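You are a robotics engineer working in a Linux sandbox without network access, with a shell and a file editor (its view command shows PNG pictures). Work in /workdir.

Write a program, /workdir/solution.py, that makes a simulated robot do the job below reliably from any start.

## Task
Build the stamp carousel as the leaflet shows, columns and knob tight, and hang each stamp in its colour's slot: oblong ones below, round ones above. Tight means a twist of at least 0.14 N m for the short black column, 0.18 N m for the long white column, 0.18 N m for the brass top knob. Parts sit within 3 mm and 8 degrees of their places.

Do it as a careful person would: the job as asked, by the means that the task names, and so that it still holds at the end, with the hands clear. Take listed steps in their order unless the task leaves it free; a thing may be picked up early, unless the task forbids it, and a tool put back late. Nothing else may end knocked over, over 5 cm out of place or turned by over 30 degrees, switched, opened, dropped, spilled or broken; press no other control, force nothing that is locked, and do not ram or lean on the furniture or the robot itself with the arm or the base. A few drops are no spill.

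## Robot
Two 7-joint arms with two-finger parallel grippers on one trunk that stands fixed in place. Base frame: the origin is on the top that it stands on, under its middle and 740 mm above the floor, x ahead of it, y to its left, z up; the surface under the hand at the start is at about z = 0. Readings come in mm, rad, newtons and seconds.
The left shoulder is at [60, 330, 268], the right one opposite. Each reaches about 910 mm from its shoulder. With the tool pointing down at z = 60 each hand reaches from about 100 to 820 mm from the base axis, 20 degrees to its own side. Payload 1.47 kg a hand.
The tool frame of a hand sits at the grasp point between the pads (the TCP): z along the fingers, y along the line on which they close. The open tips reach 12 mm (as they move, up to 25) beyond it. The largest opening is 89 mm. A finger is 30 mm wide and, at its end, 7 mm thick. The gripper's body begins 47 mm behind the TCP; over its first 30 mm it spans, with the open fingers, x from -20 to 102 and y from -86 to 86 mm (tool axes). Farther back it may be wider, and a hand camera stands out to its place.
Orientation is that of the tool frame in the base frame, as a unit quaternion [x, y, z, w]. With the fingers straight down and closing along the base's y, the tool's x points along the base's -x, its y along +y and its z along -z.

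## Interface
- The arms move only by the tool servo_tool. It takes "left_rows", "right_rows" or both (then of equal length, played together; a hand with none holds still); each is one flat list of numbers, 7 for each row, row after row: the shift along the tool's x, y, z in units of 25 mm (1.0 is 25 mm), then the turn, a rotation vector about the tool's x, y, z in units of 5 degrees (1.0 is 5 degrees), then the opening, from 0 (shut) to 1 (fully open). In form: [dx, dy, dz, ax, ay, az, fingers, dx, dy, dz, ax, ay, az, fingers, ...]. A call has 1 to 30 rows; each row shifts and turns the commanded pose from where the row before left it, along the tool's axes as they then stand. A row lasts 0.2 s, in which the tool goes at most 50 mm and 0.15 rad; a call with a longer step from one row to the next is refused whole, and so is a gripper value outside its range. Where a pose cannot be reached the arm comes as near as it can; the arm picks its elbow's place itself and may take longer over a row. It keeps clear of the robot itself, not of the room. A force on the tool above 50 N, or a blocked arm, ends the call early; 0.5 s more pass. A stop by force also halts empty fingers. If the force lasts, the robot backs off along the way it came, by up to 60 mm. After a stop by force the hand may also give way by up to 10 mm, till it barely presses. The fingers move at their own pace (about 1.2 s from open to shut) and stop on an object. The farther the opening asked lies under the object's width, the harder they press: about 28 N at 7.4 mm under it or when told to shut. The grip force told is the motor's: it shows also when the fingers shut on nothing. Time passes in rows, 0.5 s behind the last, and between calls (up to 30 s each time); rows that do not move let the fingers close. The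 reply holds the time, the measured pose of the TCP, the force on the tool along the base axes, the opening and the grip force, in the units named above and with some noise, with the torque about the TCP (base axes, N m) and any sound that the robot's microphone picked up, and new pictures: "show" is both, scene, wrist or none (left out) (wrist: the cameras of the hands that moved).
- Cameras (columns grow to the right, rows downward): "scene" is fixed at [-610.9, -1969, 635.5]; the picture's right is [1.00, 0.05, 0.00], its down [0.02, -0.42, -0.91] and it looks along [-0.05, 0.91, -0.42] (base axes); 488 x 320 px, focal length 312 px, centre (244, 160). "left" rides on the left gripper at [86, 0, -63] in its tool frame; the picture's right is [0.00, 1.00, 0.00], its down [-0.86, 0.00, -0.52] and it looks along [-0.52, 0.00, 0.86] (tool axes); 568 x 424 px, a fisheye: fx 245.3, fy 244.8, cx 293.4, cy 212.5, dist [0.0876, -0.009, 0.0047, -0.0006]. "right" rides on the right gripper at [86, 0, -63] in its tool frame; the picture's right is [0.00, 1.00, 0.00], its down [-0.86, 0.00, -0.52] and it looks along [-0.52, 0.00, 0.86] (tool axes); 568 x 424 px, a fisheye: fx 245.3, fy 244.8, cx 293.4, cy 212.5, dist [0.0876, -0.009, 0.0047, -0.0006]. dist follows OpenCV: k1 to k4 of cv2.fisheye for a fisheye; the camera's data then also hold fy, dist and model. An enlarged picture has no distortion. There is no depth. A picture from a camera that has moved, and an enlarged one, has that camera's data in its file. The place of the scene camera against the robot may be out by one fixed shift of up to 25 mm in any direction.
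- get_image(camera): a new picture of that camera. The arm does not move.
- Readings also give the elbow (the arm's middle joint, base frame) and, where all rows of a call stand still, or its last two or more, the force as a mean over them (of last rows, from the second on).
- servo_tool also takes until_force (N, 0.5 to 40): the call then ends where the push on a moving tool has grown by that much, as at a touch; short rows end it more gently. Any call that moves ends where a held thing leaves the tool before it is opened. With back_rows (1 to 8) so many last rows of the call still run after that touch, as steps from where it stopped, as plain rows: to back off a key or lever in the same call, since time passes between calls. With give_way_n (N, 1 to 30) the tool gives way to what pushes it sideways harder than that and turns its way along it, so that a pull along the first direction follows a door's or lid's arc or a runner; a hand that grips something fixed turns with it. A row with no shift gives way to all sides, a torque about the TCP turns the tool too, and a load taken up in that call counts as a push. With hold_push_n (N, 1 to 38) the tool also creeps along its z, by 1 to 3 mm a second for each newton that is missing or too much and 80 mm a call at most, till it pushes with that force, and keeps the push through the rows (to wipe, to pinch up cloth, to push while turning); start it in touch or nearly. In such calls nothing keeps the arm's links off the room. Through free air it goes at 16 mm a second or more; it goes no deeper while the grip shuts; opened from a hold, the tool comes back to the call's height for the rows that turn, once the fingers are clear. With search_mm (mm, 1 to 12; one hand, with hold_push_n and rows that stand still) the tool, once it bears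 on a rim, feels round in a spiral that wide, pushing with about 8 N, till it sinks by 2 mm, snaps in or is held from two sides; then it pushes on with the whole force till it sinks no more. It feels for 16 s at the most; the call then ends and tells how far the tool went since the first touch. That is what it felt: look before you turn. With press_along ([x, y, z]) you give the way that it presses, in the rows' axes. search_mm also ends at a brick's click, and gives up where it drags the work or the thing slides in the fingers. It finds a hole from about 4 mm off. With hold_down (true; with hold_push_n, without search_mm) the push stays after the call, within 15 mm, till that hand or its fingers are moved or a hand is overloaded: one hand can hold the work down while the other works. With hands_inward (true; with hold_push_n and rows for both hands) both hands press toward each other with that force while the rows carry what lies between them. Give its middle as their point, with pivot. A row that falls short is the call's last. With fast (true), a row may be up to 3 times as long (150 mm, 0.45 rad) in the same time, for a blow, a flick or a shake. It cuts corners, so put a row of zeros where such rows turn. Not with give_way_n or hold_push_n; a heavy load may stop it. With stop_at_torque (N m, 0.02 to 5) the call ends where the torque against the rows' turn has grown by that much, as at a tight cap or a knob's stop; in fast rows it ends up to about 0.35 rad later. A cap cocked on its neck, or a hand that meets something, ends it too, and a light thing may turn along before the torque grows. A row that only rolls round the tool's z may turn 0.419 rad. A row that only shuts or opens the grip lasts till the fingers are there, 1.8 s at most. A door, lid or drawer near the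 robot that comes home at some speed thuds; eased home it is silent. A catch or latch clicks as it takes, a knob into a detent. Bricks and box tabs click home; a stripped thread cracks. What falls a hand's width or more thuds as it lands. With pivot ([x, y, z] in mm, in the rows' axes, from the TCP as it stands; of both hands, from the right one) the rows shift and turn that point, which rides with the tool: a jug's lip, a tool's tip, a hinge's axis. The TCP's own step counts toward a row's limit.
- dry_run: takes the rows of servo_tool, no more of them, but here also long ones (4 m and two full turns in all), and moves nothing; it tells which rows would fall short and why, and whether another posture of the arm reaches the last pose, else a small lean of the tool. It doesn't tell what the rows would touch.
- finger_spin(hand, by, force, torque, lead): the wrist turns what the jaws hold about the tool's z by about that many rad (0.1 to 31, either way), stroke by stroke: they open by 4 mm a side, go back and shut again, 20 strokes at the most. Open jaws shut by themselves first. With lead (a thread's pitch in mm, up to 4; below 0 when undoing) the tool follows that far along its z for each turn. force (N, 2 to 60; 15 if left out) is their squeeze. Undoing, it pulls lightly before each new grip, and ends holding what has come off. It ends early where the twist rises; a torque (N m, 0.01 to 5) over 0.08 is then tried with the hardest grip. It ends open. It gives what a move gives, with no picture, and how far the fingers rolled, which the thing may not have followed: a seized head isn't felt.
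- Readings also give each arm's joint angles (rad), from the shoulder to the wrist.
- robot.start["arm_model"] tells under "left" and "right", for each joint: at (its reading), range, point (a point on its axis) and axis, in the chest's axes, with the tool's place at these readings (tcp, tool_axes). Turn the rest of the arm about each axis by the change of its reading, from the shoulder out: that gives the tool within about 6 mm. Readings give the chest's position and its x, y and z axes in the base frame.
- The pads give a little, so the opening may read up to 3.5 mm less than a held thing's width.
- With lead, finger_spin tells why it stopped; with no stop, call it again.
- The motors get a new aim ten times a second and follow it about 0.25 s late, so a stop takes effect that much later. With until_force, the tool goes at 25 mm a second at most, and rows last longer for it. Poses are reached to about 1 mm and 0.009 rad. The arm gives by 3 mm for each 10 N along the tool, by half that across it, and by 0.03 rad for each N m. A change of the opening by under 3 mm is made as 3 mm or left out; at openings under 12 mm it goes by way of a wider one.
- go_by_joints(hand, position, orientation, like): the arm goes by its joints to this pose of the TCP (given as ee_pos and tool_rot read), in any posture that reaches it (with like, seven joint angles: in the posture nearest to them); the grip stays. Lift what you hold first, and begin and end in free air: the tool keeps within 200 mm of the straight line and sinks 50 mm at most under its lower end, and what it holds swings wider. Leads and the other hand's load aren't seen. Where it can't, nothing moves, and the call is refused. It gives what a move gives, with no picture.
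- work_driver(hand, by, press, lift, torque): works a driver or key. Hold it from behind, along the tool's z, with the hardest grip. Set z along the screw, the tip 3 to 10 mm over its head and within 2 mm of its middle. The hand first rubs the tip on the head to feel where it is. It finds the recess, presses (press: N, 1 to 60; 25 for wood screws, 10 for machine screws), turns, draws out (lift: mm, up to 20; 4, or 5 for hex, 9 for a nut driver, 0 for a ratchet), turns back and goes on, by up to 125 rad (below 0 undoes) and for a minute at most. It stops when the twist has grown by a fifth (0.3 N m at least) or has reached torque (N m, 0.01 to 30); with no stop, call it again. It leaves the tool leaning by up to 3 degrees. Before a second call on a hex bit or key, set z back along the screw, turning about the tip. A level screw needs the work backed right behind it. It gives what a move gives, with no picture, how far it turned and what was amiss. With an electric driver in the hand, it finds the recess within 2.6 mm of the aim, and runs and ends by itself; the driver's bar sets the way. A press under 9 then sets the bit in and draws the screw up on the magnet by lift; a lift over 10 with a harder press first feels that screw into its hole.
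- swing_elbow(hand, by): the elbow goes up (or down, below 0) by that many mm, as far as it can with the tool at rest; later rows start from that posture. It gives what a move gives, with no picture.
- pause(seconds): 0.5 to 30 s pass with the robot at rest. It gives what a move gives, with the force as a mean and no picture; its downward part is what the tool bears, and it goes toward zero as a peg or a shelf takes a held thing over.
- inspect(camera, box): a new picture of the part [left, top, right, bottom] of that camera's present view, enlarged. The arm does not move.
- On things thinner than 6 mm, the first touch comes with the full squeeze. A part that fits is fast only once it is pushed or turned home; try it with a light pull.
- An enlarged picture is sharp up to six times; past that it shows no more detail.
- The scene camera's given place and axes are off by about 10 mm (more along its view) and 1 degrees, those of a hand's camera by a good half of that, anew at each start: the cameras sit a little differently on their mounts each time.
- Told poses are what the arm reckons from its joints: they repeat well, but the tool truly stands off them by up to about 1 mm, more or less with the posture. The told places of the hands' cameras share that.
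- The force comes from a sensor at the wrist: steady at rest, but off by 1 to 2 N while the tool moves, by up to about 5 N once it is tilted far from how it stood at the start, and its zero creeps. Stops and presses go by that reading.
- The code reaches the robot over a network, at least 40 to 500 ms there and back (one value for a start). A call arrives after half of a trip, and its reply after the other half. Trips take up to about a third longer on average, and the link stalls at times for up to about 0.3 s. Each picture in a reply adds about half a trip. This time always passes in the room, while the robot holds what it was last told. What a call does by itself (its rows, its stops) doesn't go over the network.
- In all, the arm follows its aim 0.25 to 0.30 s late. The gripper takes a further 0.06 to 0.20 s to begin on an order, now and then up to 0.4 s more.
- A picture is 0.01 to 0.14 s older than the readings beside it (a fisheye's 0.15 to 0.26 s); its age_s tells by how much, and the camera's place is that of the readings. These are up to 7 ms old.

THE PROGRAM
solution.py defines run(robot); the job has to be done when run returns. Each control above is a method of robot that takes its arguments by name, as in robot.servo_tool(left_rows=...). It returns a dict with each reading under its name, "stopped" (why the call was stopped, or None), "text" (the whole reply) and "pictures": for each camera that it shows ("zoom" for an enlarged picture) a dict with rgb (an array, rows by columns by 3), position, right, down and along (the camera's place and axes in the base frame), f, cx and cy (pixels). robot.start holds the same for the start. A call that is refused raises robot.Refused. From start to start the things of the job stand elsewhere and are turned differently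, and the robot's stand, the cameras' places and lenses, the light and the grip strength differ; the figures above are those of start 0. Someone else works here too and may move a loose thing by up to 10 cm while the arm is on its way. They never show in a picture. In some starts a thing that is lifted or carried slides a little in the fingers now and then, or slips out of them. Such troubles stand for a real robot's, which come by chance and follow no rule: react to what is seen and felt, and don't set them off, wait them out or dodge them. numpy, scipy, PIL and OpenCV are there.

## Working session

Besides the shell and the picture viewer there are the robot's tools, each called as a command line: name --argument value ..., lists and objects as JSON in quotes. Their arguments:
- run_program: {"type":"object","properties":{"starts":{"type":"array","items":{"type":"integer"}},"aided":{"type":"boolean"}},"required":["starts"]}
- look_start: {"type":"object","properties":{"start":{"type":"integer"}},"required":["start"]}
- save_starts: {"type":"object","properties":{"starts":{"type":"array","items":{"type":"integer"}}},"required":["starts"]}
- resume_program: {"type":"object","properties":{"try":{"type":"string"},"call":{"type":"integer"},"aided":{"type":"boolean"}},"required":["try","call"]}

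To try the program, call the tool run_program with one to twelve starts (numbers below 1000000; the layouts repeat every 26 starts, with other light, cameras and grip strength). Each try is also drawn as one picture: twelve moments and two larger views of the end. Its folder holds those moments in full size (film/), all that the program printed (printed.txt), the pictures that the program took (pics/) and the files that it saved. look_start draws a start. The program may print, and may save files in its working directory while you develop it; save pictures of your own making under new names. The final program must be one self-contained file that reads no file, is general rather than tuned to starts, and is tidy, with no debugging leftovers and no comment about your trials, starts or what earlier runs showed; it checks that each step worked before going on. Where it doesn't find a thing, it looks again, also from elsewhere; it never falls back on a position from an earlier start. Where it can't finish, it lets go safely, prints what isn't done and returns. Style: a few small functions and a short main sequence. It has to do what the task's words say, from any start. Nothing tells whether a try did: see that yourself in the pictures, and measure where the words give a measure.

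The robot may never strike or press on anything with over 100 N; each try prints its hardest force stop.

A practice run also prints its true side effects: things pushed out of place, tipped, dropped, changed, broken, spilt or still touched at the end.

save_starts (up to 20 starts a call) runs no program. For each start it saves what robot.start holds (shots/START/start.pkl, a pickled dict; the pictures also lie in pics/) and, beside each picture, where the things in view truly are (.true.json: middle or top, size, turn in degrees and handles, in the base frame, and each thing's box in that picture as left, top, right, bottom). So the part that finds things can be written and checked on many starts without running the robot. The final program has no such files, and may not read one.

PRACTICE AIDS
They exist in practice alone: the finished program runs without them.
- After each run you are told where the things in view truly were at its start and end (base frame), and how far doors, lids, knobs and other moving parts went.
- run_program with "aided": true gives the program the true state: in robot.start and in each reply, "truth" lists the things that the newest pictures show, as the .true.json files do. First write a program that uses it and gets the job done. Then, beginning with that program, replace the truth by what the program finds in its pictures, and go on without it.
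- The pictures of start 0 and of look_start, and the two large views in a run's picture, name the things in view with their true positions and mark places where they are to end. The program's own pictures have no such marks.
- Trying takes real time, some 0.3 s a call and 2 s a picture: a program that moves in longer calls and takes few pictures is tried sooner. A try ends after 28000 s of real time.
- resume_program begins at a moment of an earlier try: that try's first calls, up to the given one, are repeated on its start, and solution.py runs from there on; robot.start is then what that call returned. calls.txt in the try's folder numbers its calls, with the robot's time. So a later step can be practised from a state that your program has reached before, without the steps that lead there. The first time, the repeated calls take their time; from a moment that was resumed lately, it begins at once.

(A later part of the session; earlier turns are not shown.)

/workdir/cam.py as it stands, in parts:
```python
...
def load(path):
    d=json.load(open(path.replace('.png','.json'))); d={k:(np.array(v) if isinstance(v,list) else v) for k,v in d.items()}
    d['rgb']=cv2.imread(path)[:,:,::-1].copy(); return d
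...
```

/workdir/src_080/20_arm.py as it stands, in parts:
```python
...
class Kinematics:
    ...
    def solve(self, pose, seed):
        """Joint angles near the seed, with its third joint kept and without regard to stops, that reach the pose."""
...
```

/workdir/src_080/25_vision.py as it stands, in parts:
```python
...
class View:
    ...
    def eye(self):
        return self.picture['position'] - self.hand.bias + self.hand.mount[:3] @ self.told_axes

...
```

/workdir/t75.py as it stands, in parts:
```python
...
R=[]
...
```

```bash
cd /workdir; cmp solution.py final_080.py; head -20 runs/081_start447/printed.txt | cut -c1-140; cat src/25_vision.py
```

```text
Trying again: there is no free way for the right arm.
Trying again: there is no free way for the right arm.
Trying again: there is no free way for the right arm.
Trying again: the brass knob has swung round in the fingers.
Trying again: the brass knob is not where it was.
Trying again: the black round stamp slipped out of the fingers.
Trying again: the fingers were stopped on their way to the black round stamp.
Trying again: the fingers were stopped on their way to the black round stamp.
Trying again: the fingers were stopped on their way to the black round stamp.
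Trying again: the fingers were stopped on their way to the black round stamp.
Trying again: the fingers were stopped on their way to the black round stamp.
Trying again: the fingers were stopped on their way to the black round stamp.
Trying again: the fingers were stopped on their way to the black round stamp.
Trying again: the fingers were stopped on their way to the black round stamp.
Trying again: no hand gets at the blue oblong stamp.
Traceback (most recent call last):
# ---------------------------------------------------------------- seeing

HUES = {  # logs of red over green and of blue over both, against the table's colour; pale and full shades
    'table': [(0, 0), (-0.04, 0.15), (0.02, -0.1)], 'wood': [(0.13, -0.22), (0.22, -0.42)],
    'red': [(0.5, -0.25), (0.95, -0.55)], 'orange': [(0.46, -0.72), (0.58, -1.2)],
    'yellow': [(0.12, -0.75), (0.18, -1.25)], 'green': [(-0.4, -0.06), (-0.75, -0.15)],
    'teal': [(-0.5, 0.35), (-1.05, 0.67)], 'blue': [(-0.17, 0.6), (-0.42, 1.0)],
    'purple': [(0.22, 0.35), (0.43, 0.62)]}
BITS = {name: 1 << k for k, name in enumerate([*HUES, 'black', 'grey', 'white', 'steel', 'not grey'])}
BITS['paper'], BITS['wood or paper'] = BITS['table'] | BITS['white'], BITS['wood'] | BITS['white']
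BITS['wood in any light'] = BITS['wood'] | BITS['yellow'] | BITS['orange']


def hues(rgb):
    red, green, blue = np.moveaxis(np.log(rgb + 0.06), -1, 0)
    return red - green, blue - (red + green) / 2, np.maximum(np.maximum(red, green), blue) - 0.06


def name_colours(rgb):
    """For each pixel, the bits of the colours that it may have; the picture is given in units of the table's colour."""
    warm, cool, light = hues(cv2.GaussianBlur(rgb, (0, 0), 0.7))
    codes = np.array([BITS[name] for name, shades in HUES.items() for _ in shades], np.uint16)
    bits = codes[np.argmin([(warm - a) ** 2 + (cool - b) ** 2 for shades in HUES.values() for a, b in shades], 0)]
    cool = cool - 0.08 * light
    bare = ((np.abs(warm) < 0.05) & (np.abs(cool) < 0.035) & (light > -0.8)).astype(np.float32)
    light = light - cv2.blur(light * bare, (91, 91)) / (cv2.blur(bare, (91, 91)) + 0.05)
    plain = bits == BITS['table']
    bits[plain] = 0
    for name, rule in dict(table=(cool < 0.05) & (light > -0.9), black=(light - 1.5 * cool < -0.66) & (light < -0.35),
                           grey=(cool > 0.075) & (light > -0.7), steel=(cool > 0.04) | (light < -0.5),
                           white=(light + 7 * cool > 0.36) & (light > -0.35)).items():
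        bits[plain & rule] |= BITS[name]
    bits[bits & BITS['grey'] == 0] |= BITS['not grey']
    return bits


class View:
    """A picture of a hand's camera."""

    def __init__(self, hand, picture):
        self.hand, self.picture = hand, picture
        self.told_axes = np.array([picture['right'], picture['down'], picture['along']], float)
        self.focal, self.centre = np.array([[picture['f'], picture['fy']], [picture['cx'], picture['cy']]])
        self.rgb, self.robot = picture['rgb'], Solids(hand.screens())
        pixels = np.mgrid[4:self.rgb.shape[1]:8, 4:self.rgb.shape[0]:8].reshape(2, -1).T
        pixels = pixels[self.shows_table(pixels, hand.cell.screens())]
        if len(pixels) > 60:
            samples = self.rgb[pixels[:, 1], pixels[:, 0]].astype(float)
            samples = samples[samples.max(1) > 0.6 * np.percentile(samples.max(1), 80)]
            warm, cool, _ = hues(samples / 120)
            typical = np.argsort(cool)[len(cool) // 6:len(cool) // 3]
            alike = np.hypot(warm - np.median(warm[typical]), cool - np.median(cool[typical]))
            hand.table_colour = np.median(samples[alike <= max(0.05, alike.min())], 0).astype(np.float32)
        self.table_colour = hand.table_colour
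        self.bits = name_colours(self.rgb / self.table_colour)

    @property
    def eye(self):
        return self.picture['position'] - self.hand.bias + self.hand.mount[:3] @ self.told_axes

    @property
    def axes(self):
        return cv2.Rodrigues(self.hand.mount[3:])[0] @ self.told_axes

    def bend(self, angle):
        (a, b, c, d), square = self.picture['dist'], angle ** 2
        return 1 + square * (a + square * (b + square * (c + square * d)))

    def project(self, points):
        local = (points - self.eye) @ self.axes.T
        off = np.hypot(local[..., :1], local[..., 1:2]) + 1e-9
        angle = np.minimum(np.arctan2(off, local[..., 2:]), 1.7)
        return local[..., :2] * (angle * self.bend(angle) / off) * self.focal + self.centre

    def on_plane(self, pixels, height):
        flat = (pixels - self.centre) / self.focal
        angle = off = np.hypot(flat[:, :1], flat[:, 1:]) + 1e-9
        for _ in range(8):
            angle = off / self.bend(angle)
        rays = np.c_[flat / off * np.sin(angle), np.cos(angle)] @ self.axes
        return self.eye + rays * (height - self.eye[2]) / np.minimum(rays[:, 2:], -1e-3)

    def framed(self, pixels):
        """Whether pixels lie within the picture and the lens's circle."""
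        height, width = self.rgb.shape[:2]
        u, v = pixels[..., 0], pixels[..., 1]
        return ((u > 3) & (u < width - 4) & (v > 3) & (v < height - 4)
                & (np.hypot(u - self.centre[0], v - self.centre[1]) < 0.48 * width))

    def shows(self, points, screens):
        seen = self.framed(self.project(points))
        for solids in (self.robot, screens):
            if seen.any():
                seen[seen] = ~solids.hide(points[seen], self.eye).any(0)
        return seen

    def shows_table(self, pixels, screens):
        points = self.on_plane(pixels, 0.5)
        clear = self.hand.cell.on_table(points)
        clear[clear] = self.shows(points[clear], screens)
        return clear

    def index(self, pixels):
        u, v = np.moveaxis(np.rint(pixels).astype(int), -1, 0)
        return v.clip(0, self.rgb.shape[0] - 1), u.clip(0, self.rgb.shape[1] - 1)

    def has(self, pixels, colour):
        return self.bits[self.index(pixels)] & BITS[colour] > 0

    def outline(self, corners):
        """Points on the outline of a convex body, their pixels and the outward normals there."""
        middle, eye = corners.mean(0), self.eye
        local = (corners - eye) @ frame(middle - eye, self.axes[1] + 0.01)
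        flat = local[:, :2] / np.maximum(local[:, 2:], 1)
        hull = cv2.convexHull(np.float32(1000 * flat), returnPoints=False)[:, 0]
        hull = np.r_[hull, hull[0]]
        run = np.r_[0, np.cumsum(np.linalg.norm(np.diff(self.project(corners[hull]), axis=0), axis=1))]
        count = int(np.clip(run[-1] / 4, 12, 90))
        at = (np.arange(count) + np.array([[0.5], [0.4], [0.6]])) / count * run[-1]
        points = np.stack([np.interp(at, run, corners[hull, k]) for k in range(3)], 2)
        pixels, before, after = self.project(points)
        normals = unit((after - before)[:, ::-1] * [1, -1])
        normals *= np.sign(((pixels - self.project(middle)) * normals).sum(1, keepdims=True))
        return points[0], pixels, normals

    def edges(self, pixels, normals, colour, reach):
        """How far along each normal the edge of that colour lies, and how well it looks the part."""
        steps = np.arange(-2 * reach - 4, 2 * reach + 5) / 2
        lines = np.float32(pixels[:, None] + steps[:, None] * normals[:, None])
        shades = cv2.remap(self.rgb, lines[..., 0], lines[..., 1], cv2.INTER_CUBIC).astype(float)
        slope = np.linalg.norm(shades[:, 4:] - shades[:, :-4], axis=2)
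        match = self.has(lines, colour)
        inside, outside = match[:, :-8] | match[:, 1:-7], ~match[:, 8:]
        before, here, after = slope[:, 1:-3], slope[:, 2:-2], slope[:, 3:-1]
        contrast = here / (shades[:, 4:-4].sum(2) / 3 + 25) * (here >= before) * (here >= after)
        merit = np.sqrt(contrast) * (0.35 + inside) * (0.7 + outside) * np.exp(-0.7 * (steps[4:-4] / reach) ** 2)
        best = np.arange(len(pixels)), merit.argmax(1)
        shift = (before - after)[best] / ((before - 2 * here + after)[best] - 1e-6)
        return (steps[4:-4][best[1]] + shift.clip(-2, 2) / 4,
                (contrast[best] > 0.06) * (0.4 + 0.6 * inside[best]) * (0.6 + 0.4 * outside[best]))


class Trace:
    """The edges that a view shows near the outline of a thing in a supposed pose."""

    def __init__(self, view, thing, pose, screens, reach):
        kind, bodies, found = thing.kind, thing.kind.parts + thing.kind.labels, []
        own = Solids(thing.solids(pose, bodies))
        self.view, self.scale = view, view.picture['f'] / np.linalg.norm(pose @ kind.main.middle - view.eye)
        for index, part in enumerate(bodies + kind.marks + kind.details):
            points, pixels, normals = view.outline(pose @ part.corners)
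            seen = view.shows(points, screens) & ~own.hide(points, view.eye)[np.arange(len(bodies)) != index].any(0)
            off, merit = view.edges(pixels, normals, part.colour, int(np.clip(reach * self.scale, 2, 14)))
            found.append(np.c_[pose.inverse() @ points, normals, pixels + off[:, None] * normals, merit,
                               np.full(len(off), -1 if part in kind.marks else index)][seen])
        found = np.vstack(found)
        self.points, self.normals, self.pixels = found[:, :3], found[:, 3:5], found[:, 5:7]
        self.merit, self.part = found[:, 7], found[:, 8]

    def misses(self, pose):
        return ((self.view.project(pose @ self.points) - self.pixels) * self.normals).sum(1)

    def agreement(self, pose):
        return self.merit * np.exp(-(self.misses(pose) / (1.1 + 0.7 * self.scale)) ** 2)


def fit(views, thing, pose, screens, freedom, axes=np.eye(3), reaches=(5, 3, 1.5)):
    """Moves a thing's pose, by about the given freedom along and round the axes, till its outline meets the edges.
    Returns the pose and the share of the outline that is borne out."""
    pivot, state = Pose(pose @ thing.kind.main.middle, axes), np.zeros(6)
    local = pivot.inverse() @ pose
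    foot = pose @ thing.kind.parts[0].probes
    hidden = thing.kind.labels and all(view.shows(foot, screens).mean() < 0.3 for view in views)
    if thing.kind.turns == 1 or hidden:  # the turn about its own axis does not show
        freedom = freedom * np.r_[1, 1, 1, np.abs(pose.axis @ axes) < 0.7]

    def moved(x):
        return pivot.nudged((x * freedom)[:3], (x * freedom)[3:]) @ local

    for reach in reaches:
        traces = [Trace(view, thing, moved(state), screens, reach) for view in views]
        weight = np.concatenate([trace.merit for trace in traces])
        if weight.sum() < 6:
            return pose, 0.0
        for _ in range(4):
            trials = [np.concatenate([trace.misses(trial) for trace in traces])
                      for trial in map(moved, state + 1e-3 * np.eye(7, 6, -1))]
            slopes = (np.array(trials[1:]) - trials[0]) / 1e-3
            pull = slopes * weight / (1 + (trials[0] / (0.3 * reach + 0.3)) ** 2)
            state = state - np.linalg.solve(pull @ slopes.T + np.eye(6), pull @ trials[0] + state)
    pose = moved(state)
    agreement = np.concatenate([trace.agreement(pose) for trace in traces])
    part = np.concatenate([trace.part for trace in traces])
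    shares = [agreement[part == k].mean() for k in thing.kind.telling if (part == k).sum() > 4]
    return pose, (agreement.mean() + min(shares, default=0)) / 2 * min(1, len(part) / 25)


def likeness(view, kind, origins, axes, screens=None, stride=1):
    """For many poses at once, how much of a thing's inside has the right colour; what is out of sight counts half."""
    score, weight = 0, 0
    for part in kind.parts + kind.marks:
        points = origins[..., None, :] + part.probes[::8 if part in kind.marks else stride] @ np.swapaxes(axes, -1, -2)
        pixels = view.project(points)
        shaded, credit = ('table', 0.7 if kind.faint else 0.4) if part.colour == 'white' else (kind.main.colour, 0.4)
        match = np.maximum(view.has(pixels, part.colour), credit * view.has(pixels, shaded))
        if kind.labels and part is kind.parts[0]:  # a label that faces up has the table's colour in the shade
            match = np.maximum(match, 0.7 * view.has(pixels, 'paper') * (axes[..., 2, :1] > 0.7))
        seen = view.shows(points, screens) if screens else view.framed(pixels)
        share = 0.3 if min(part.half) < 4.5 and part is not kind.main else 1
        score, weight = score + share * np.where(seen, match, 0.5).mean(-1), weight + share
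    return score / weight


def standing_out(view, kind, origins, axes):
    """For many poses at once, how well the sides of a thing's parts stand out from what is behind them."""
    score = 0
    for part, side in product(kind.parts, (1, -1)):
        spine = part.middle + np.outer([-0.7, 0, 0.7], part.half[-1] * Z)
        spine = origins[..., None, :] + spine @ np.swapaxes(axes, -1, -2)
        across = side * unit(np.cross(axes[..., None, :, 2], spine - view.eye))
        inner, outer = (view.project(spine + (part.half[0] + step) * across) for step in (-3.5, 3.5))
        shades = [view.rgb[view.index(pixels)].astype(np.float32) for pixels in (inner, outer)]
        contrast = np.abs(shades[0] - shades[1]).sum(-1) / (shades[0].sum(-1) + 75)
        score = score + (contrast.clip(0, 0.2) * view.has(inner, part.colour)).mean(-1)
    return score


def headings(kind, rest):
    """The axes of a thing that rests that way, for each way that it may face."""
    return np.array([turn(Z, bearing(way)) @ rest.R for way in circle(kind.turns if abs(rest.axis[2]) > 0.9 else 24)])


def guesses(view, kind, cue, rest, screens):
    """The likeliest poses, each with its score, for a thing resting that way where the colour of its cue shows."""
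    middle, step = rest @ cue.middle, np.clip(cue.half[0] / 8, 3.5, 7)
    pixels = np.argwhere(view.bits[::2, ::2] & BITS[cue.colour])[:, ::-1] * 2
    spots, first = np.unique(np.rint(view.on_plane(pixels, middle[2])[:, :2] / step) @ [1, 1j], return_index=True)
    spots = np.c_[spots.real * step, spots.imag * step, np.full(len(spots), middle[2])]
    spots = spots[view.shows_table(pixels[first], screens) & (np.linalg.norm(spots - view.eye, axis=1) < 750)]
    if len(spots) == 0:
        return []
    rings = np.multiply.outer([0.65 * cue.half[0], cue.half[0] + 12], circle(8))
    pixels = view.project(spots[:, None, None] + rings)
    inside, outside = np.where(view.framed(pixels), view.has(pixels, cue.colour), 0.6).mean(2).T
    order = np.argsort(outside - 2 * inside)
    order = order[((inside > 0.55) & (outside < 0.7))[order]][:150]
    spots, spill = spots[order], (outside[order, None] - 0.25).clip(0)
    axes = headings(kind, rest)
    origins = spots[:, None] - axes @ cue.middle
    scores, best = likeness(view, kind, origins, axes) - spill / 2, []
    while len(best) < 3 and scores.max(initial=0) > 0.55:
        spot, way = np.unravel_index(scores.argmax(), scores.shape)
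        near = np.linalg.norm(spots - spots[spot], axis=1) < 1.5 * cue.half[0] + 8
        middle = np.average(origins[near, way], 0, np.exp(40 * scores[near, way]))
        best.append((scores[spot, way], Pose(middle, axes[way])))
        scores[near] = 0
    return best
```

View /workdir/runs/081_start438/film.png

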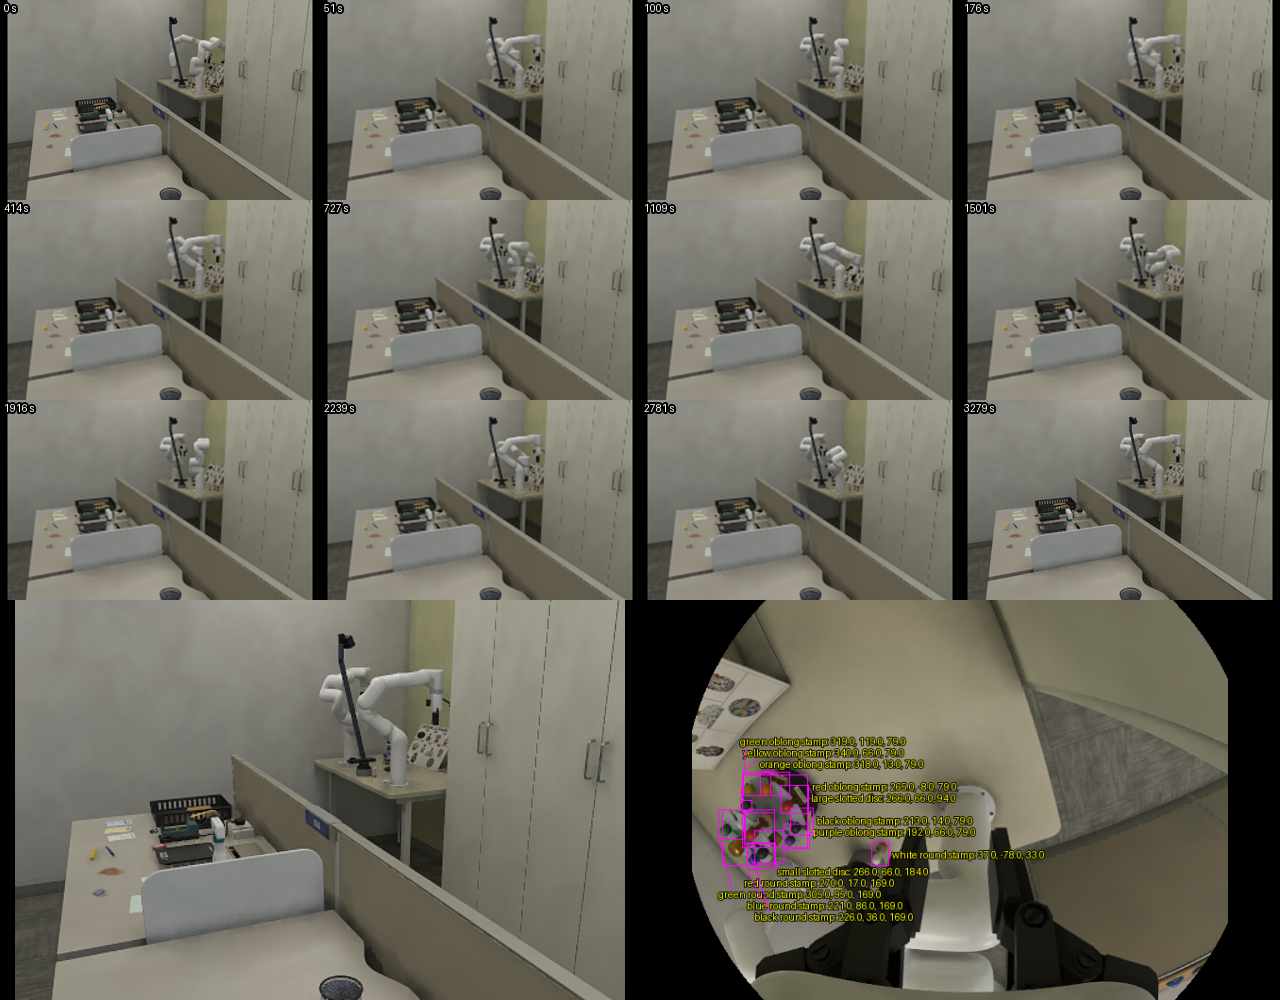

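```bash
cd /workdir && sed -n 1,60p lib.py | cut -c1-220; grep -n "def screens" -A14 src/30_hand.py; grep -n "def __init__" -A16 src/30_hand.py | head -24; head -12 runs/081_start438/calls.txt; ls runs/081_start438/pics | sort -n | head -12 | tr '\n' ' '; ls runs/081_start438/pics | wc -l
```

```text
import glob,pickle,json,time,os
exec(''.join(open(f).read() for f in sorted(glob.glob('/workdir/'+os.environ.get("SRC","src")+'/*.py'))))
np.set_printoptions(precision=1, suppress=True, linewidth=200)
from montage import mont
class Dummy:
    class Refused(Exception): pass
    def __init__(s,start): s.start=start
def shot(n): return Cell(Dummy(pickle.load(open(f'/workdir/shots/{n}/start.pkl','rb'))))
def draw(view,things,scale=2):
    im=cv2.resize(view.rgb[:,:,::-1],None,fx=scale,fy=scale,interpolation=cv2.INTER_CUBIC)
    for t,pose in things:
        for part in t.kind.parts+t.kind.marks+t.kind.details+t.kind.labels:
            _,px,_=view.outline(pose@part.corners)
            for u in px[view.framed(px)]: cv2.circle(im,tuple(np.rint((u+.5)*scale-.5).astype(int).tolist()),1,(255,0,255),-1)
    return im
PAL=dict(table=(150,140,110),steel=None,wood=(140,80,30),red=(255,0,0),orange=(255,140,0),yellow=(255,255,0),green=(0,170,0),teal=(0,220,220),blue=(0,0,255),purple=(170,0,220),grey=(120,150,190),white=(255,255,255),black
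def labelmap(view):
    im=np.full(view.rgb.shape,90,np.uint8)
    for k,c in PAL.items():
        if c: im[view.bits&BITS[k]>0]=c[::-1]
    im[(view.bits&BITS['white']>0)&(view.bits&BITS['grey']>0)]=(240,210,190)
    return im
def explain(h,q):
    tool,near,far=h.arm.body(q); end=placed(tool,h.end_balls()); every=np.vstack([near[-4:],far,end]); g=h.cell.solids().gap(every)
    it=h.cell.fixed(); k=int(np.argmin([Solids([i]).gap(every).min() for i in it]))
    return dict(q=q.round(2).tolist(),p=tool.p.round().tolist(),solid=round(g.min()),which=(k,int(g.argmin())),self1=round(ball_gap(end,near)),self2=round(ball_gap(far[-5:],near)+30),rival=round(ball_gap(every,h.other.be
_route=Hand.route
def route_dbg(s,goal,m):
    r=_route(s,goal,m)
    if not r and m<18: os.environ.get('V') and print('ROUTE FAIL',s.name,explain(s,s.q),explain(s,goal),sep='\n  ')
    return r
Hand.route=route_dbg
class Rec:
    def __init__(s,run):
        s.dir=sorted(glob.glob(f'/workdir/runs/{run}'))[-1]; s.rec=pickle.load(open(s.dir+'/rec.pkl','rb'))
        s.files=sorted([f for f in glob.glob(s.dir+'/pics/*.png') if '/000_' not in f],key=lambda f:int(os.path.basename(f).split('_')[0]))
        s.files=s.files[len(s.files)-sum(len(r['pictures']) for _,_,r in s.rec[1:] if not isinstance(r,str)):]
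        s.start=s.rec[0][2]; s.shots=[]; reply=s.start; k=0; n=0
        for name,args,r in s.rec[1:]:
            if isinstance(r,str): continue
            n+=1
            if 'left_ee_pos' in r: reply=r
            for cam,p in r['pictures'].items():
                s.shots.append((cam,reply,p,s.files[k],n)); k+=1
        s.last=reply
    def cell(s): return Cell(Dummy(s.start))
    def view(s,c,k):
        cam,reply,p,f,n=s.shots[k]; c.reply=reply
        v=View(c.hands[cam=='right'],dict(p,rgb=cv2.imread(f)[:,:,::-1].copy())); v.k=k; return v
def truth(n):
    out={}
    for h in('left','right'):
        for t in json.load(open(f'/workdir/shots/{n%26}/pics/000_{h}.true.json'))['things']: out[t['name'].replace('slotted ','')]=t
    return out
def report(c,n,finds=None):
    T=truth(n); o=[]
    for t in c.things[1:]:
        s=f'{t.name:20s}'
        if t.pose is None: s+=' LOST'
        else:
72:    def screens(self):
73-        """The parts of the robot that may stand in this hand's pictures, as solids."""
74-        tool, half, tip = self.pose, self.width / 2, fingertip(self.width)
75-        gripper = [(tool.nudged([0, side * (half + out), tip - back]), size) for side in (1, -1)
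76-                   for out, back, size in [(4, 5, (16, 4, 6)), (7.5, 30, (16, 7.5, 21)), (23, 62, (18, 19, 14))]]
77-        gripper.append((tool.nudged([0, 0, -66]), (24, 50, 20)))
78-        balls = np.vstack([self.arm.body(self.q)[1], self.other.balls()])
79-        return gripper + [(Pose([x, y, z]), (r, r)) for x, y, z, r in balls if r > 12 and z - r < tool.p[2] + 60]
80-
81-    def look(self):
82-        self.cell.call('pause', seconds=0.5)
83-        return View(self, self.cell.call('get_image', camera=self.name)['pictures'][self.name])
84-
85-    def gap(self, q, solids, end, rival):
86-        """The room that a posture leaves to the solids, the arm itself and the balls round the other arm."""
26:    def __init__(self, cell, name):
27-        self.cell, self.name = cell, name
28-        self.arm = Kinematics(cell.reply['arm_model'][name], np.array(cell.reply['chest position']))
29-        self.side = np.sign(self.arm.shoulder[1])
30-        self.bias = np.zeros(3)  # by which this arm's readings differ from the first one's
31-        self.mount = np.zeros(6)  # by how much the camera sits shifted and turned
32-        self.table_colour = np.float32([150, 140, 115])
33-        self.aim, self.opening = self.pose, self.width
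34-        self.load, self.hold = None, None  # the thing held, and its pose in the tool frame
35-        self.misfits = 0  # how often the load, held as it is, would not go into its place
36-        self.rest = None  # the posture in which it waits
37-        self.goal, self.barred = self.q, []  # the posture last gone to, and those that have led nowhere
38-
39-    def read(self, what):
40-        return np.array(self.cell.reply[f'{self.name}_{what}'], float)
41-
42-    @property
1 2.0 s go_by_joints
2 3.1 s pause
3 3.2 s get_image
4 5.8 s go_by_joints
5 6.9 s pause
6 7.0 s get_image
7 9.4 s go_by_joints
8 10.6 s pause
9 10.7 s get_image
10 13.1 s go_by_joints
11 14.2 s pause
12 14.3 s get_image
000_left.json 000_left.png 000_right.json 000_right.png 000_scene.json 000_scene.png 003_left.json 003_left.png 007_right.json 007_right.png 010_left.json 010_left.png 626
```

```bash
cd /workdir && cat > t116.py <<'E'
import sys,glob,json,cv2,numpy as np
def pics(run): return [j for j in sorted(glob.glob(f'runs/{run}/pics/*.json'),key=lambda s:int(s.split('/')[-1].split('_')[0])) if 'scene' not in j]
def cropat(j,m,half=60,px=150):
    d=json.load(open(j)); e=np.array(d['position']); z=(m-e)/np.linalg.norm(m-e); x=np.cross(z,[0,0,1]); x/=np.linalg.norm(x); y=np.cross(z,x)
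    g=np.mgrid[-half:half:px*1j,-half:half:px*1j]; P=m+g[1][...,None]*x+g[0][...,None]*y-e
    L=P@np.array([d['right'],d['down'],d['along']]).T; r=np.hypot(L[...,0],L[...,1]); th=np.arctan2(r,L[...,2]); k=d['dist']; td=th*(1+sum(k[i]*th**(2*i+2) for i in range(4)))
    u=d['cx']+d['f']*td*L[...,0]/r; w=d['cy']+d['fy']*td*L[...,1]/r; c=px//2
    if not(0<u[c,c]<568 and 0<w[c,c]<424 and th[c,c]<1.05): return None
    im=cv2.remap(cv2.imread(glob.glob(j[:-4]+'[pj][np]g')[0]),np.float32(u),np.float32(w),cv2.INTER_CUBIC); cv2.putText(im,j.split('/')[-1][:-8]+' %.0f'%np.linalg.norm(m-e),(2,12),0,.42,(0,255,255),1); return im
def sheet(ims,n=8):
    ims=ims+[0*ims[0]]*(-len(ims)%n); cv2.imwrite('v/a.png',np.vstack([np.hstack(ims[k:k+n]) for k in range(0,len(ims),n)]))
if __name__=='__main__':
    m=np.array([37,-78,33.]); J=pics('081_start438'); D=[np.linalg.norm(np.array(json.load(open(j))['position'])-m) for j in J]
    ims=[im for k,(j,d) in enumerate(zip(J,D)) if (d<330 or k<24 and d<600) and (im:=cropat(j,m)) is not None]; print(len(ims)); sheet(ims[:48])
E
python3 t116.py
```

```text
74
```

View /workdir/v/a.png

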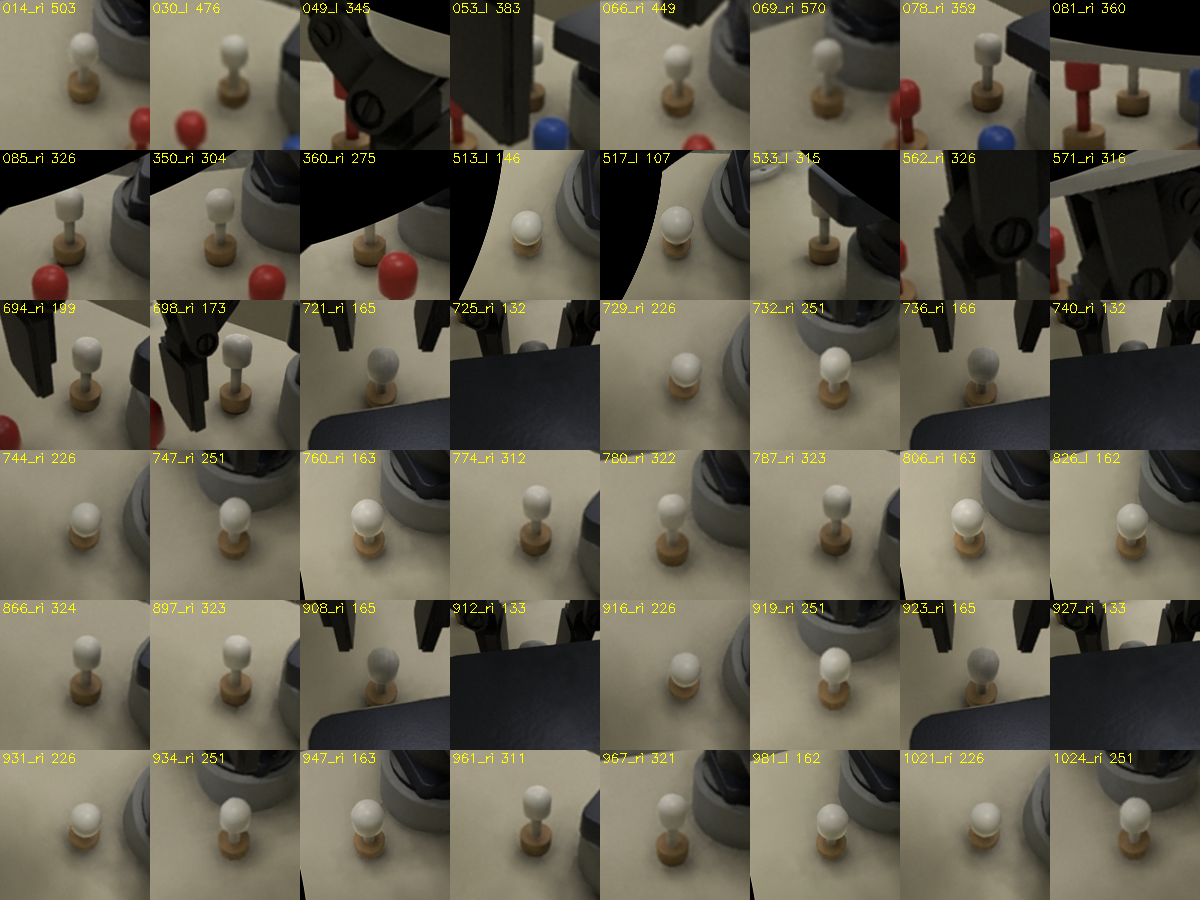

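```bash
cd /workdir && cat > t117.py <<'E'
from t116 import *
m=np.array([0,-10,90.]); out=[]
for run in ('081_start438','081_start447','081_start437','081_start446'):
    J=pics(run); E=[np.array(json.load(open(j))['position']) for j in J]; chosen=[]
    for j,e in sorted(zip(J,E),key=lambda t:np.linalg.norm(t[1]-m)):
        d=json.load(open(j)); v=(m-e)/np.linalg.norm(m-e)
        if v@np.array(d['along'])>.72 and v@np.array(d['down'])<.15 and all(v@w<.93 for w in chosen) and len(chosen)<4 and (im:=cropat(j,m,120,300)) is not None:
            chosen.append(v); out.append(im); print(run[-3:],j.split('/')[-1],e)
sheet(out,4)
E
python3 t117.py
```

```text
438 725_right.json [ 51.6   7.1 133.1]
438 1036_right.json [ 96.6 -60.2 249.9]
447 1016_right.json [ 21.8  95.5 313.3]
447 070_right.json [107.1 131.3 271.1]
437 881_left.json [ 63.4 -32.1 177. ]
437 816_left.json [235.2  50.9 340.9]
437 260_left.json [257.9 248.5 382.7]
446 177_left.json [167.2 -71.8 217.1]
446 315_left.json [312.5 196.2 382. ]
```

View /workdir/v/a.png

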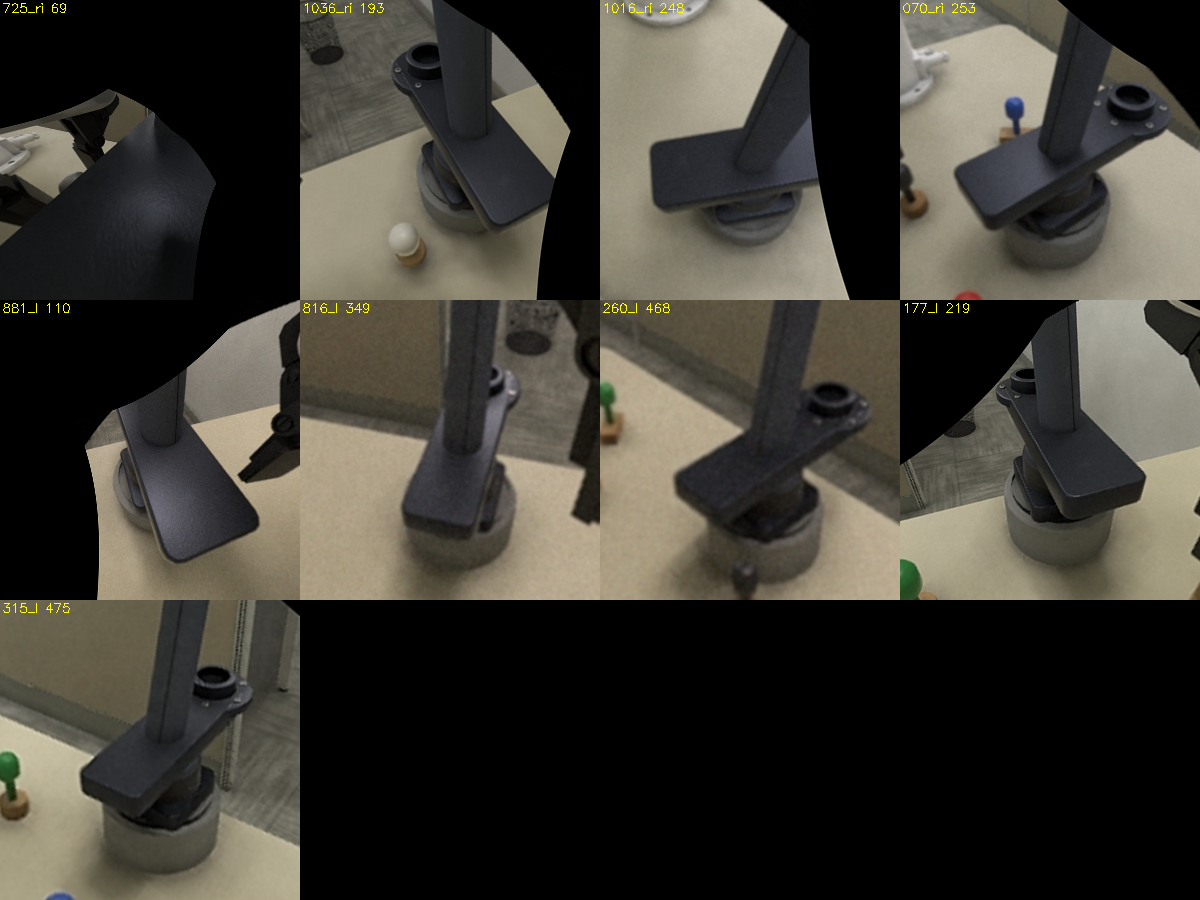

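```bash
cd /workdir && cat > t118.py <<'E'
from t116 import *
m=np.array([0,-10,90.])
E={1036:[96.6,-60.2,249.9],881:[63.4,-32.1,177.],177:[167.2,-71.8,217.1],70:[107.1,131.3,271.1],1016:[21.8,95.5,313.3],315:[312.5,196.2,382.],260:[257.9,248.5,382.7],816:[235.2,50.9,340.9]}
def tri(obs):
    A=0;b=0;R=[]
    for k,(u,v) in obs.items():
        e=np.array(E[k]); z=(m-e)/np.linalg.norm(m-e); x=np.cross(z,[0,0,1]); x/=np.linalg.norm(x); y=np.cross(z,x); r=m+(u/299*240-120)*x+(v/299*240-120)*y-e; r/=np.linalg.norm(r); P=np.eye(3)-np.outer(r,r); A=A+P; b=b+P@e; R.append((P,e))
    p=np.linalg.solve(A,b); return p.round(1),[round(float(np.linalg.norm(P@(p-e))),1) for P,e in R]
print('front right top',tri({1036:(193,227),881:(165,265),177:(177,202),70:(53,173),1016:(49,143),315:(79,170)}))
print('front left top',tri({881:(262,222),177:(247,177),70:(87,220),1016:(52,207),315:(134,201)}))
print('front left bottom',tri({177:(245,197),70:(92,232),315:(137,216)}))
print('boss top',tri({1036:(126,56),70:(231,97),315:(214,79),260:(228,95)}))
print('mast foot front',tri({1036:(176,137),881:(166,145),177:(167,132),70:(141,152),1016:(134,162),315:(152,138)}))
J=pics('081_start447')
for j in J[-52:]:
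    d=json.load(open(j)); e=np.array(d['position']); r,dn,a=[np.array(d[k]) for k in('right','down','along')]; x=-.856*dn-.516*a; z=-.516*dn+.856*a
    print(j.split('/')[-1][:-8],(e-86*x+63*z).round().astype(int),'%.2f'%z[2],end='; ')
E
python3 t118.py
```

```text
front right top (array([ 72.2, -22.1, 108.2]), [3.7, 6.6, 2.3, 4.7, 1.8, 4.0])
front left top (array([ 72.5,  25.5, 106.2]), [4.8, 2.6, 2.9, 3.4, 1.5])
front left bottom (array([73.3, 27.5, 93.6]), [0.7, 1.6, 1.6])
boss top (array([-73. ,   6.7, 121. ]), [3.6, 3.3, 2.9, 4.4])
mast foot front (array([ 13.5,   1.6, 110.1]), [4.0, 5.2, 3.1, 4.2, 5.1, 3.7])
776_ri [ 360 -162   70] -1.00; 784_ri [260  96 251] -1.00; 793_ri [228 115 208] -1.00; 800_ri [ 291 -319  109] -0.97; 804_ri [ 289 -328   73] -0.97; 812_ri [258 182 255] -0.97; 821_ri [224 162 210] -0.97; 830_l [216  -8 109] -1.00; 834_l [215  -7  68] -1.00; 840_l [182 228 250] -1.00; 849_l [182 189 206] -1.00; 855_l [167 -45 110] -1.00; 859_l [167 -44  68] -1.00; 865_l [106 184 249] -1.00; 874_l [140 164 206] -1.00; 880_ri [106 -95 111] -1.00; 884_ri [106 -95  70] -1.00; 894_l [379   3 339] -1.00; 897_l [379   3 338] -1.00; 900_l [379   3 338] -1.00; 903_l [379   3 338] -1.00; 908_l [327 103 107] -0.98; 915_l [327 102 107] -0.98; 922_l [327 102 107] -0.98; 928_l [348  96 169] -1.00; 931_l [349  97 169] -1.00; 934_l [309 128 186] -1.00; 937_l [348  97 169] -1.00; 943_l [327 103 107] -0.98; 950_l [327 102 107] -0.98; 957_l [327 102 107] -0.98; 963_l [347  97 169] -1.00; 966_l [348  97 169] -1.00; 969_l [309 128 186] -1.00; 972_l [348  97 169] -1.00; 977_l [328 103 107] -0.98; 984_l [327 102 107] -0.98; 991_l [334  72 104] -0.95; 995_l [344  93  35] -0.95; 1003_l [329   1 169] -0.58; 1016_ri [108  95 251] -1.00; 1025_ri [142 115 208] -1.00; 1034_l [182 140 341]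 -1.00; 1037_l [181 140 341] -1.00; 1040_l [182 140 341] -1.00; 1043_l [182 140 341] -1.00; 1047_l [329 225 115] -1.00; 1050_l [182 -80 115] -1.00; 1053_l [329  55 114] -1.00; 1060_ri [332 225 116] -1.00; 1065_ri [184 -80 116] -1.00; 1071_ri [332  55 116] -1.00; 
```

```bash
cd /workdir && cat > t119.py <<'E'
from t116 import *
J={j.split('/')[-1].split('_')[0]:j for j in pics('081_start447')}
out=[im for k in('894','897','908','928','934','991','995') if (im:=cropat(J[k],np.array([340,100,20.]),90,220)) is not None][:6]
out+=[im for k in('1034','1037','1040','1043','1047','1050','1053','1060','1065','1071') if (im:=cropat(J[k],np.array([131,192,79.]),70,220)) is not None]
sheet(out,6)
E
python3 t119.py; grep -n "barred" src/*.py; sed -n '/def reach/,/def route/p' src/30_hand.py; head -30 mock.py | cut -c1-200; tail -22 mock.py | cut -c1-220
```

```text
src/30_hand.py:37:        self.goal, self.barred = self.q, []  # the posture last gone to, and those that have led nowhere
src/30_hand.py:102:        failed = [q for q in self.barred if alike(self.arm.chain(q)[0], poses[0])]
src/30_hand.py:188:            self.barred.append(goal)
src/30_hand.py:204:            self.barred.append(self.goal)
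src/80_main.py:52:        hand.barred.clear()
    def reach(self, poses, solids, end, margin, rival=None):
        """A posture at the first pose from which the others can be gone through with that margin, or None."""
        if any(solids.gap(placed(pose, end)).min() < margin for pose in poses[::-1]):
            return None
        rival = self.other.berth(self.other.rest) if rival is None else rival
        failed = [q for q in self.barred if alike(self.arm.chain(q)[0], poses[0])]
        for first in self.arm.postures(poses[0]) if len(failed) < 2 else ():
            if any(np.abs(first - q).max() < 0.3 for q in failed):
                continue
            q = first
            for pose in poses:
                before, q = q, self.arm.solve(pose, q)
                if (not self.arm.allows(q) or self.arm.slack(q) < min(0.12, 0.02 * margin)
                        or np.abs(q - before).max() > 2 or self.gap(q, solids, end, rival) < margin):
                    break
            else:
                return first
        return None

    def route(self, goal, margin):
from lib import *
class Mock:
    """kinematics only"""
    class Refused(Exception): pass
    def __init__(s,n):
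        s.start=pickle.load(open(f'/workdir/shots/{n}/start.pkl','rb')); s.r=dict(s.start); s.moves=0
        s.arm={h:Kinematics(s.start['arm_model'][h],np.array(s.start['chest position'])) for h in('left','right')}
    def pose(s,h): return Pose(s.r[h+'_ee_pos'],Rotation.from_quat(s.r[h+'_tool_rot']).as_matrix())
    def put(s,h,pose,q):
        s.r=dict(s.r); s.r.update({h+'_ee_pos':pose.p,h+'_tool_rot':Rotation.from_matrix(pose.R).as_quat(),h+'_joint angles':q,'stopped':None,'text':''})
    def go_by_joints(s,hand,position,orientation,like):
        s.r['t']+=1.3+np.abs(np.array(like)-s.r[hand+'_joint angles']).max()*.9; s.moves+=1
        s.put(hand,Pose(position,Rotation.from_quat(orientation).as_matrix()),np.array(like)); return s.r
    def pause(s,seconds): s.r['t']+=seconds; return s.r
    def servo_tool(s,**k):
        for h in('left','right'):
            if h+'_rows' in k:
                p=s.pose(h); q=np.array(s.r[h+'_joint angles'])
                for row in np.reshape(k[h+'_rows'],(-1,7)):
                    p=p.nudged(row[:3]*25,np.radians(row[3:6]*5)); q2=s.arm[h].solve(p,q); s.r['t']+=.2
                    for d in (.15,-.15,.3,-.3):
                        if q2 is None: q2=s.arm[h].solve(p,q+[-d,0,d,0,0,0,0])
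                    if q2 is None: s.short=getattr(s,'short',0)+1; os.environ.get('V') and print('mock: row out of reach',h,p.p,q.round(2))
                    else: q=q2
                s.put(h,p,q); s.r[h+'_grip_width']=row[6]*88.8; s.r['t']+=.7
        return s.r
    def __init__(s,n):
        s.start=pickle.load(open(f'/workdir/shots/{n}/start.pkl','rb')); s.r=dict(s.start); s.moves=0
        s.arm={h:Kinematics(s.start['arm_model'][h],np.array(s.start['chest position'])) for h in('left','right')}
    def pose(s,h): return Pose(s.r[h+'_ee_pos'],Rotation.from_quat(s.r[h+'_tool_rot']).as_matrix())
    def put(s,h,pose,q):
        s.r=dict(s.r); s.r.update({h+'_ee_pos':pose.p,h+'_tool_rot':Rotation.from_matrix(pose.R).as_quat(),h+'_joint angles':q,'stopped':None,'text':''})
    def go_by_joints(s,hand,position,orientation,like):
        s.r['t']+=1.3+np.abs(np.array(like)-s.r[hand+'_joint angles']).max()*.9; s.moves+=1
        s.put(hand,Pose(position,Rotation.from_quat(orientation).as_matrix()),np.array(like)); return s.r
    def pause(s,seconds): s.r['t']+=seconds; return s.r
    def servo_tool(s,**k):
        for h in('left','right'):
            if h+'_rows' in k:
                p=s.pose(h); q=np.array(s.r[h+'_joint angles'])
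                for row in np.reshape(k[h+'_rows'],(-1,7)):
                    p=p.nudged(row[:3]*25,np.radians(row[3:6]*5)); q2=s.arm[h].solve(p,q); s.r['t']+=.2
                    for d in (.15,-.15,.3,-.3):
                        if q2 is None: q2=s.arm[h].solve(p,q+[-d,0,d,0,0,0,0])
                    if q2 is None: s.short=getattr(s,'short',0)+1; os.environ.get('V') and print('mock: row out of reach',h,p.p,q.round(2))
                    else: q=q2
                s.put(h,p,q); s.r[h+'_grip_width']=row[6]*88.8; s.r['t']+=.7
        return s.r
```

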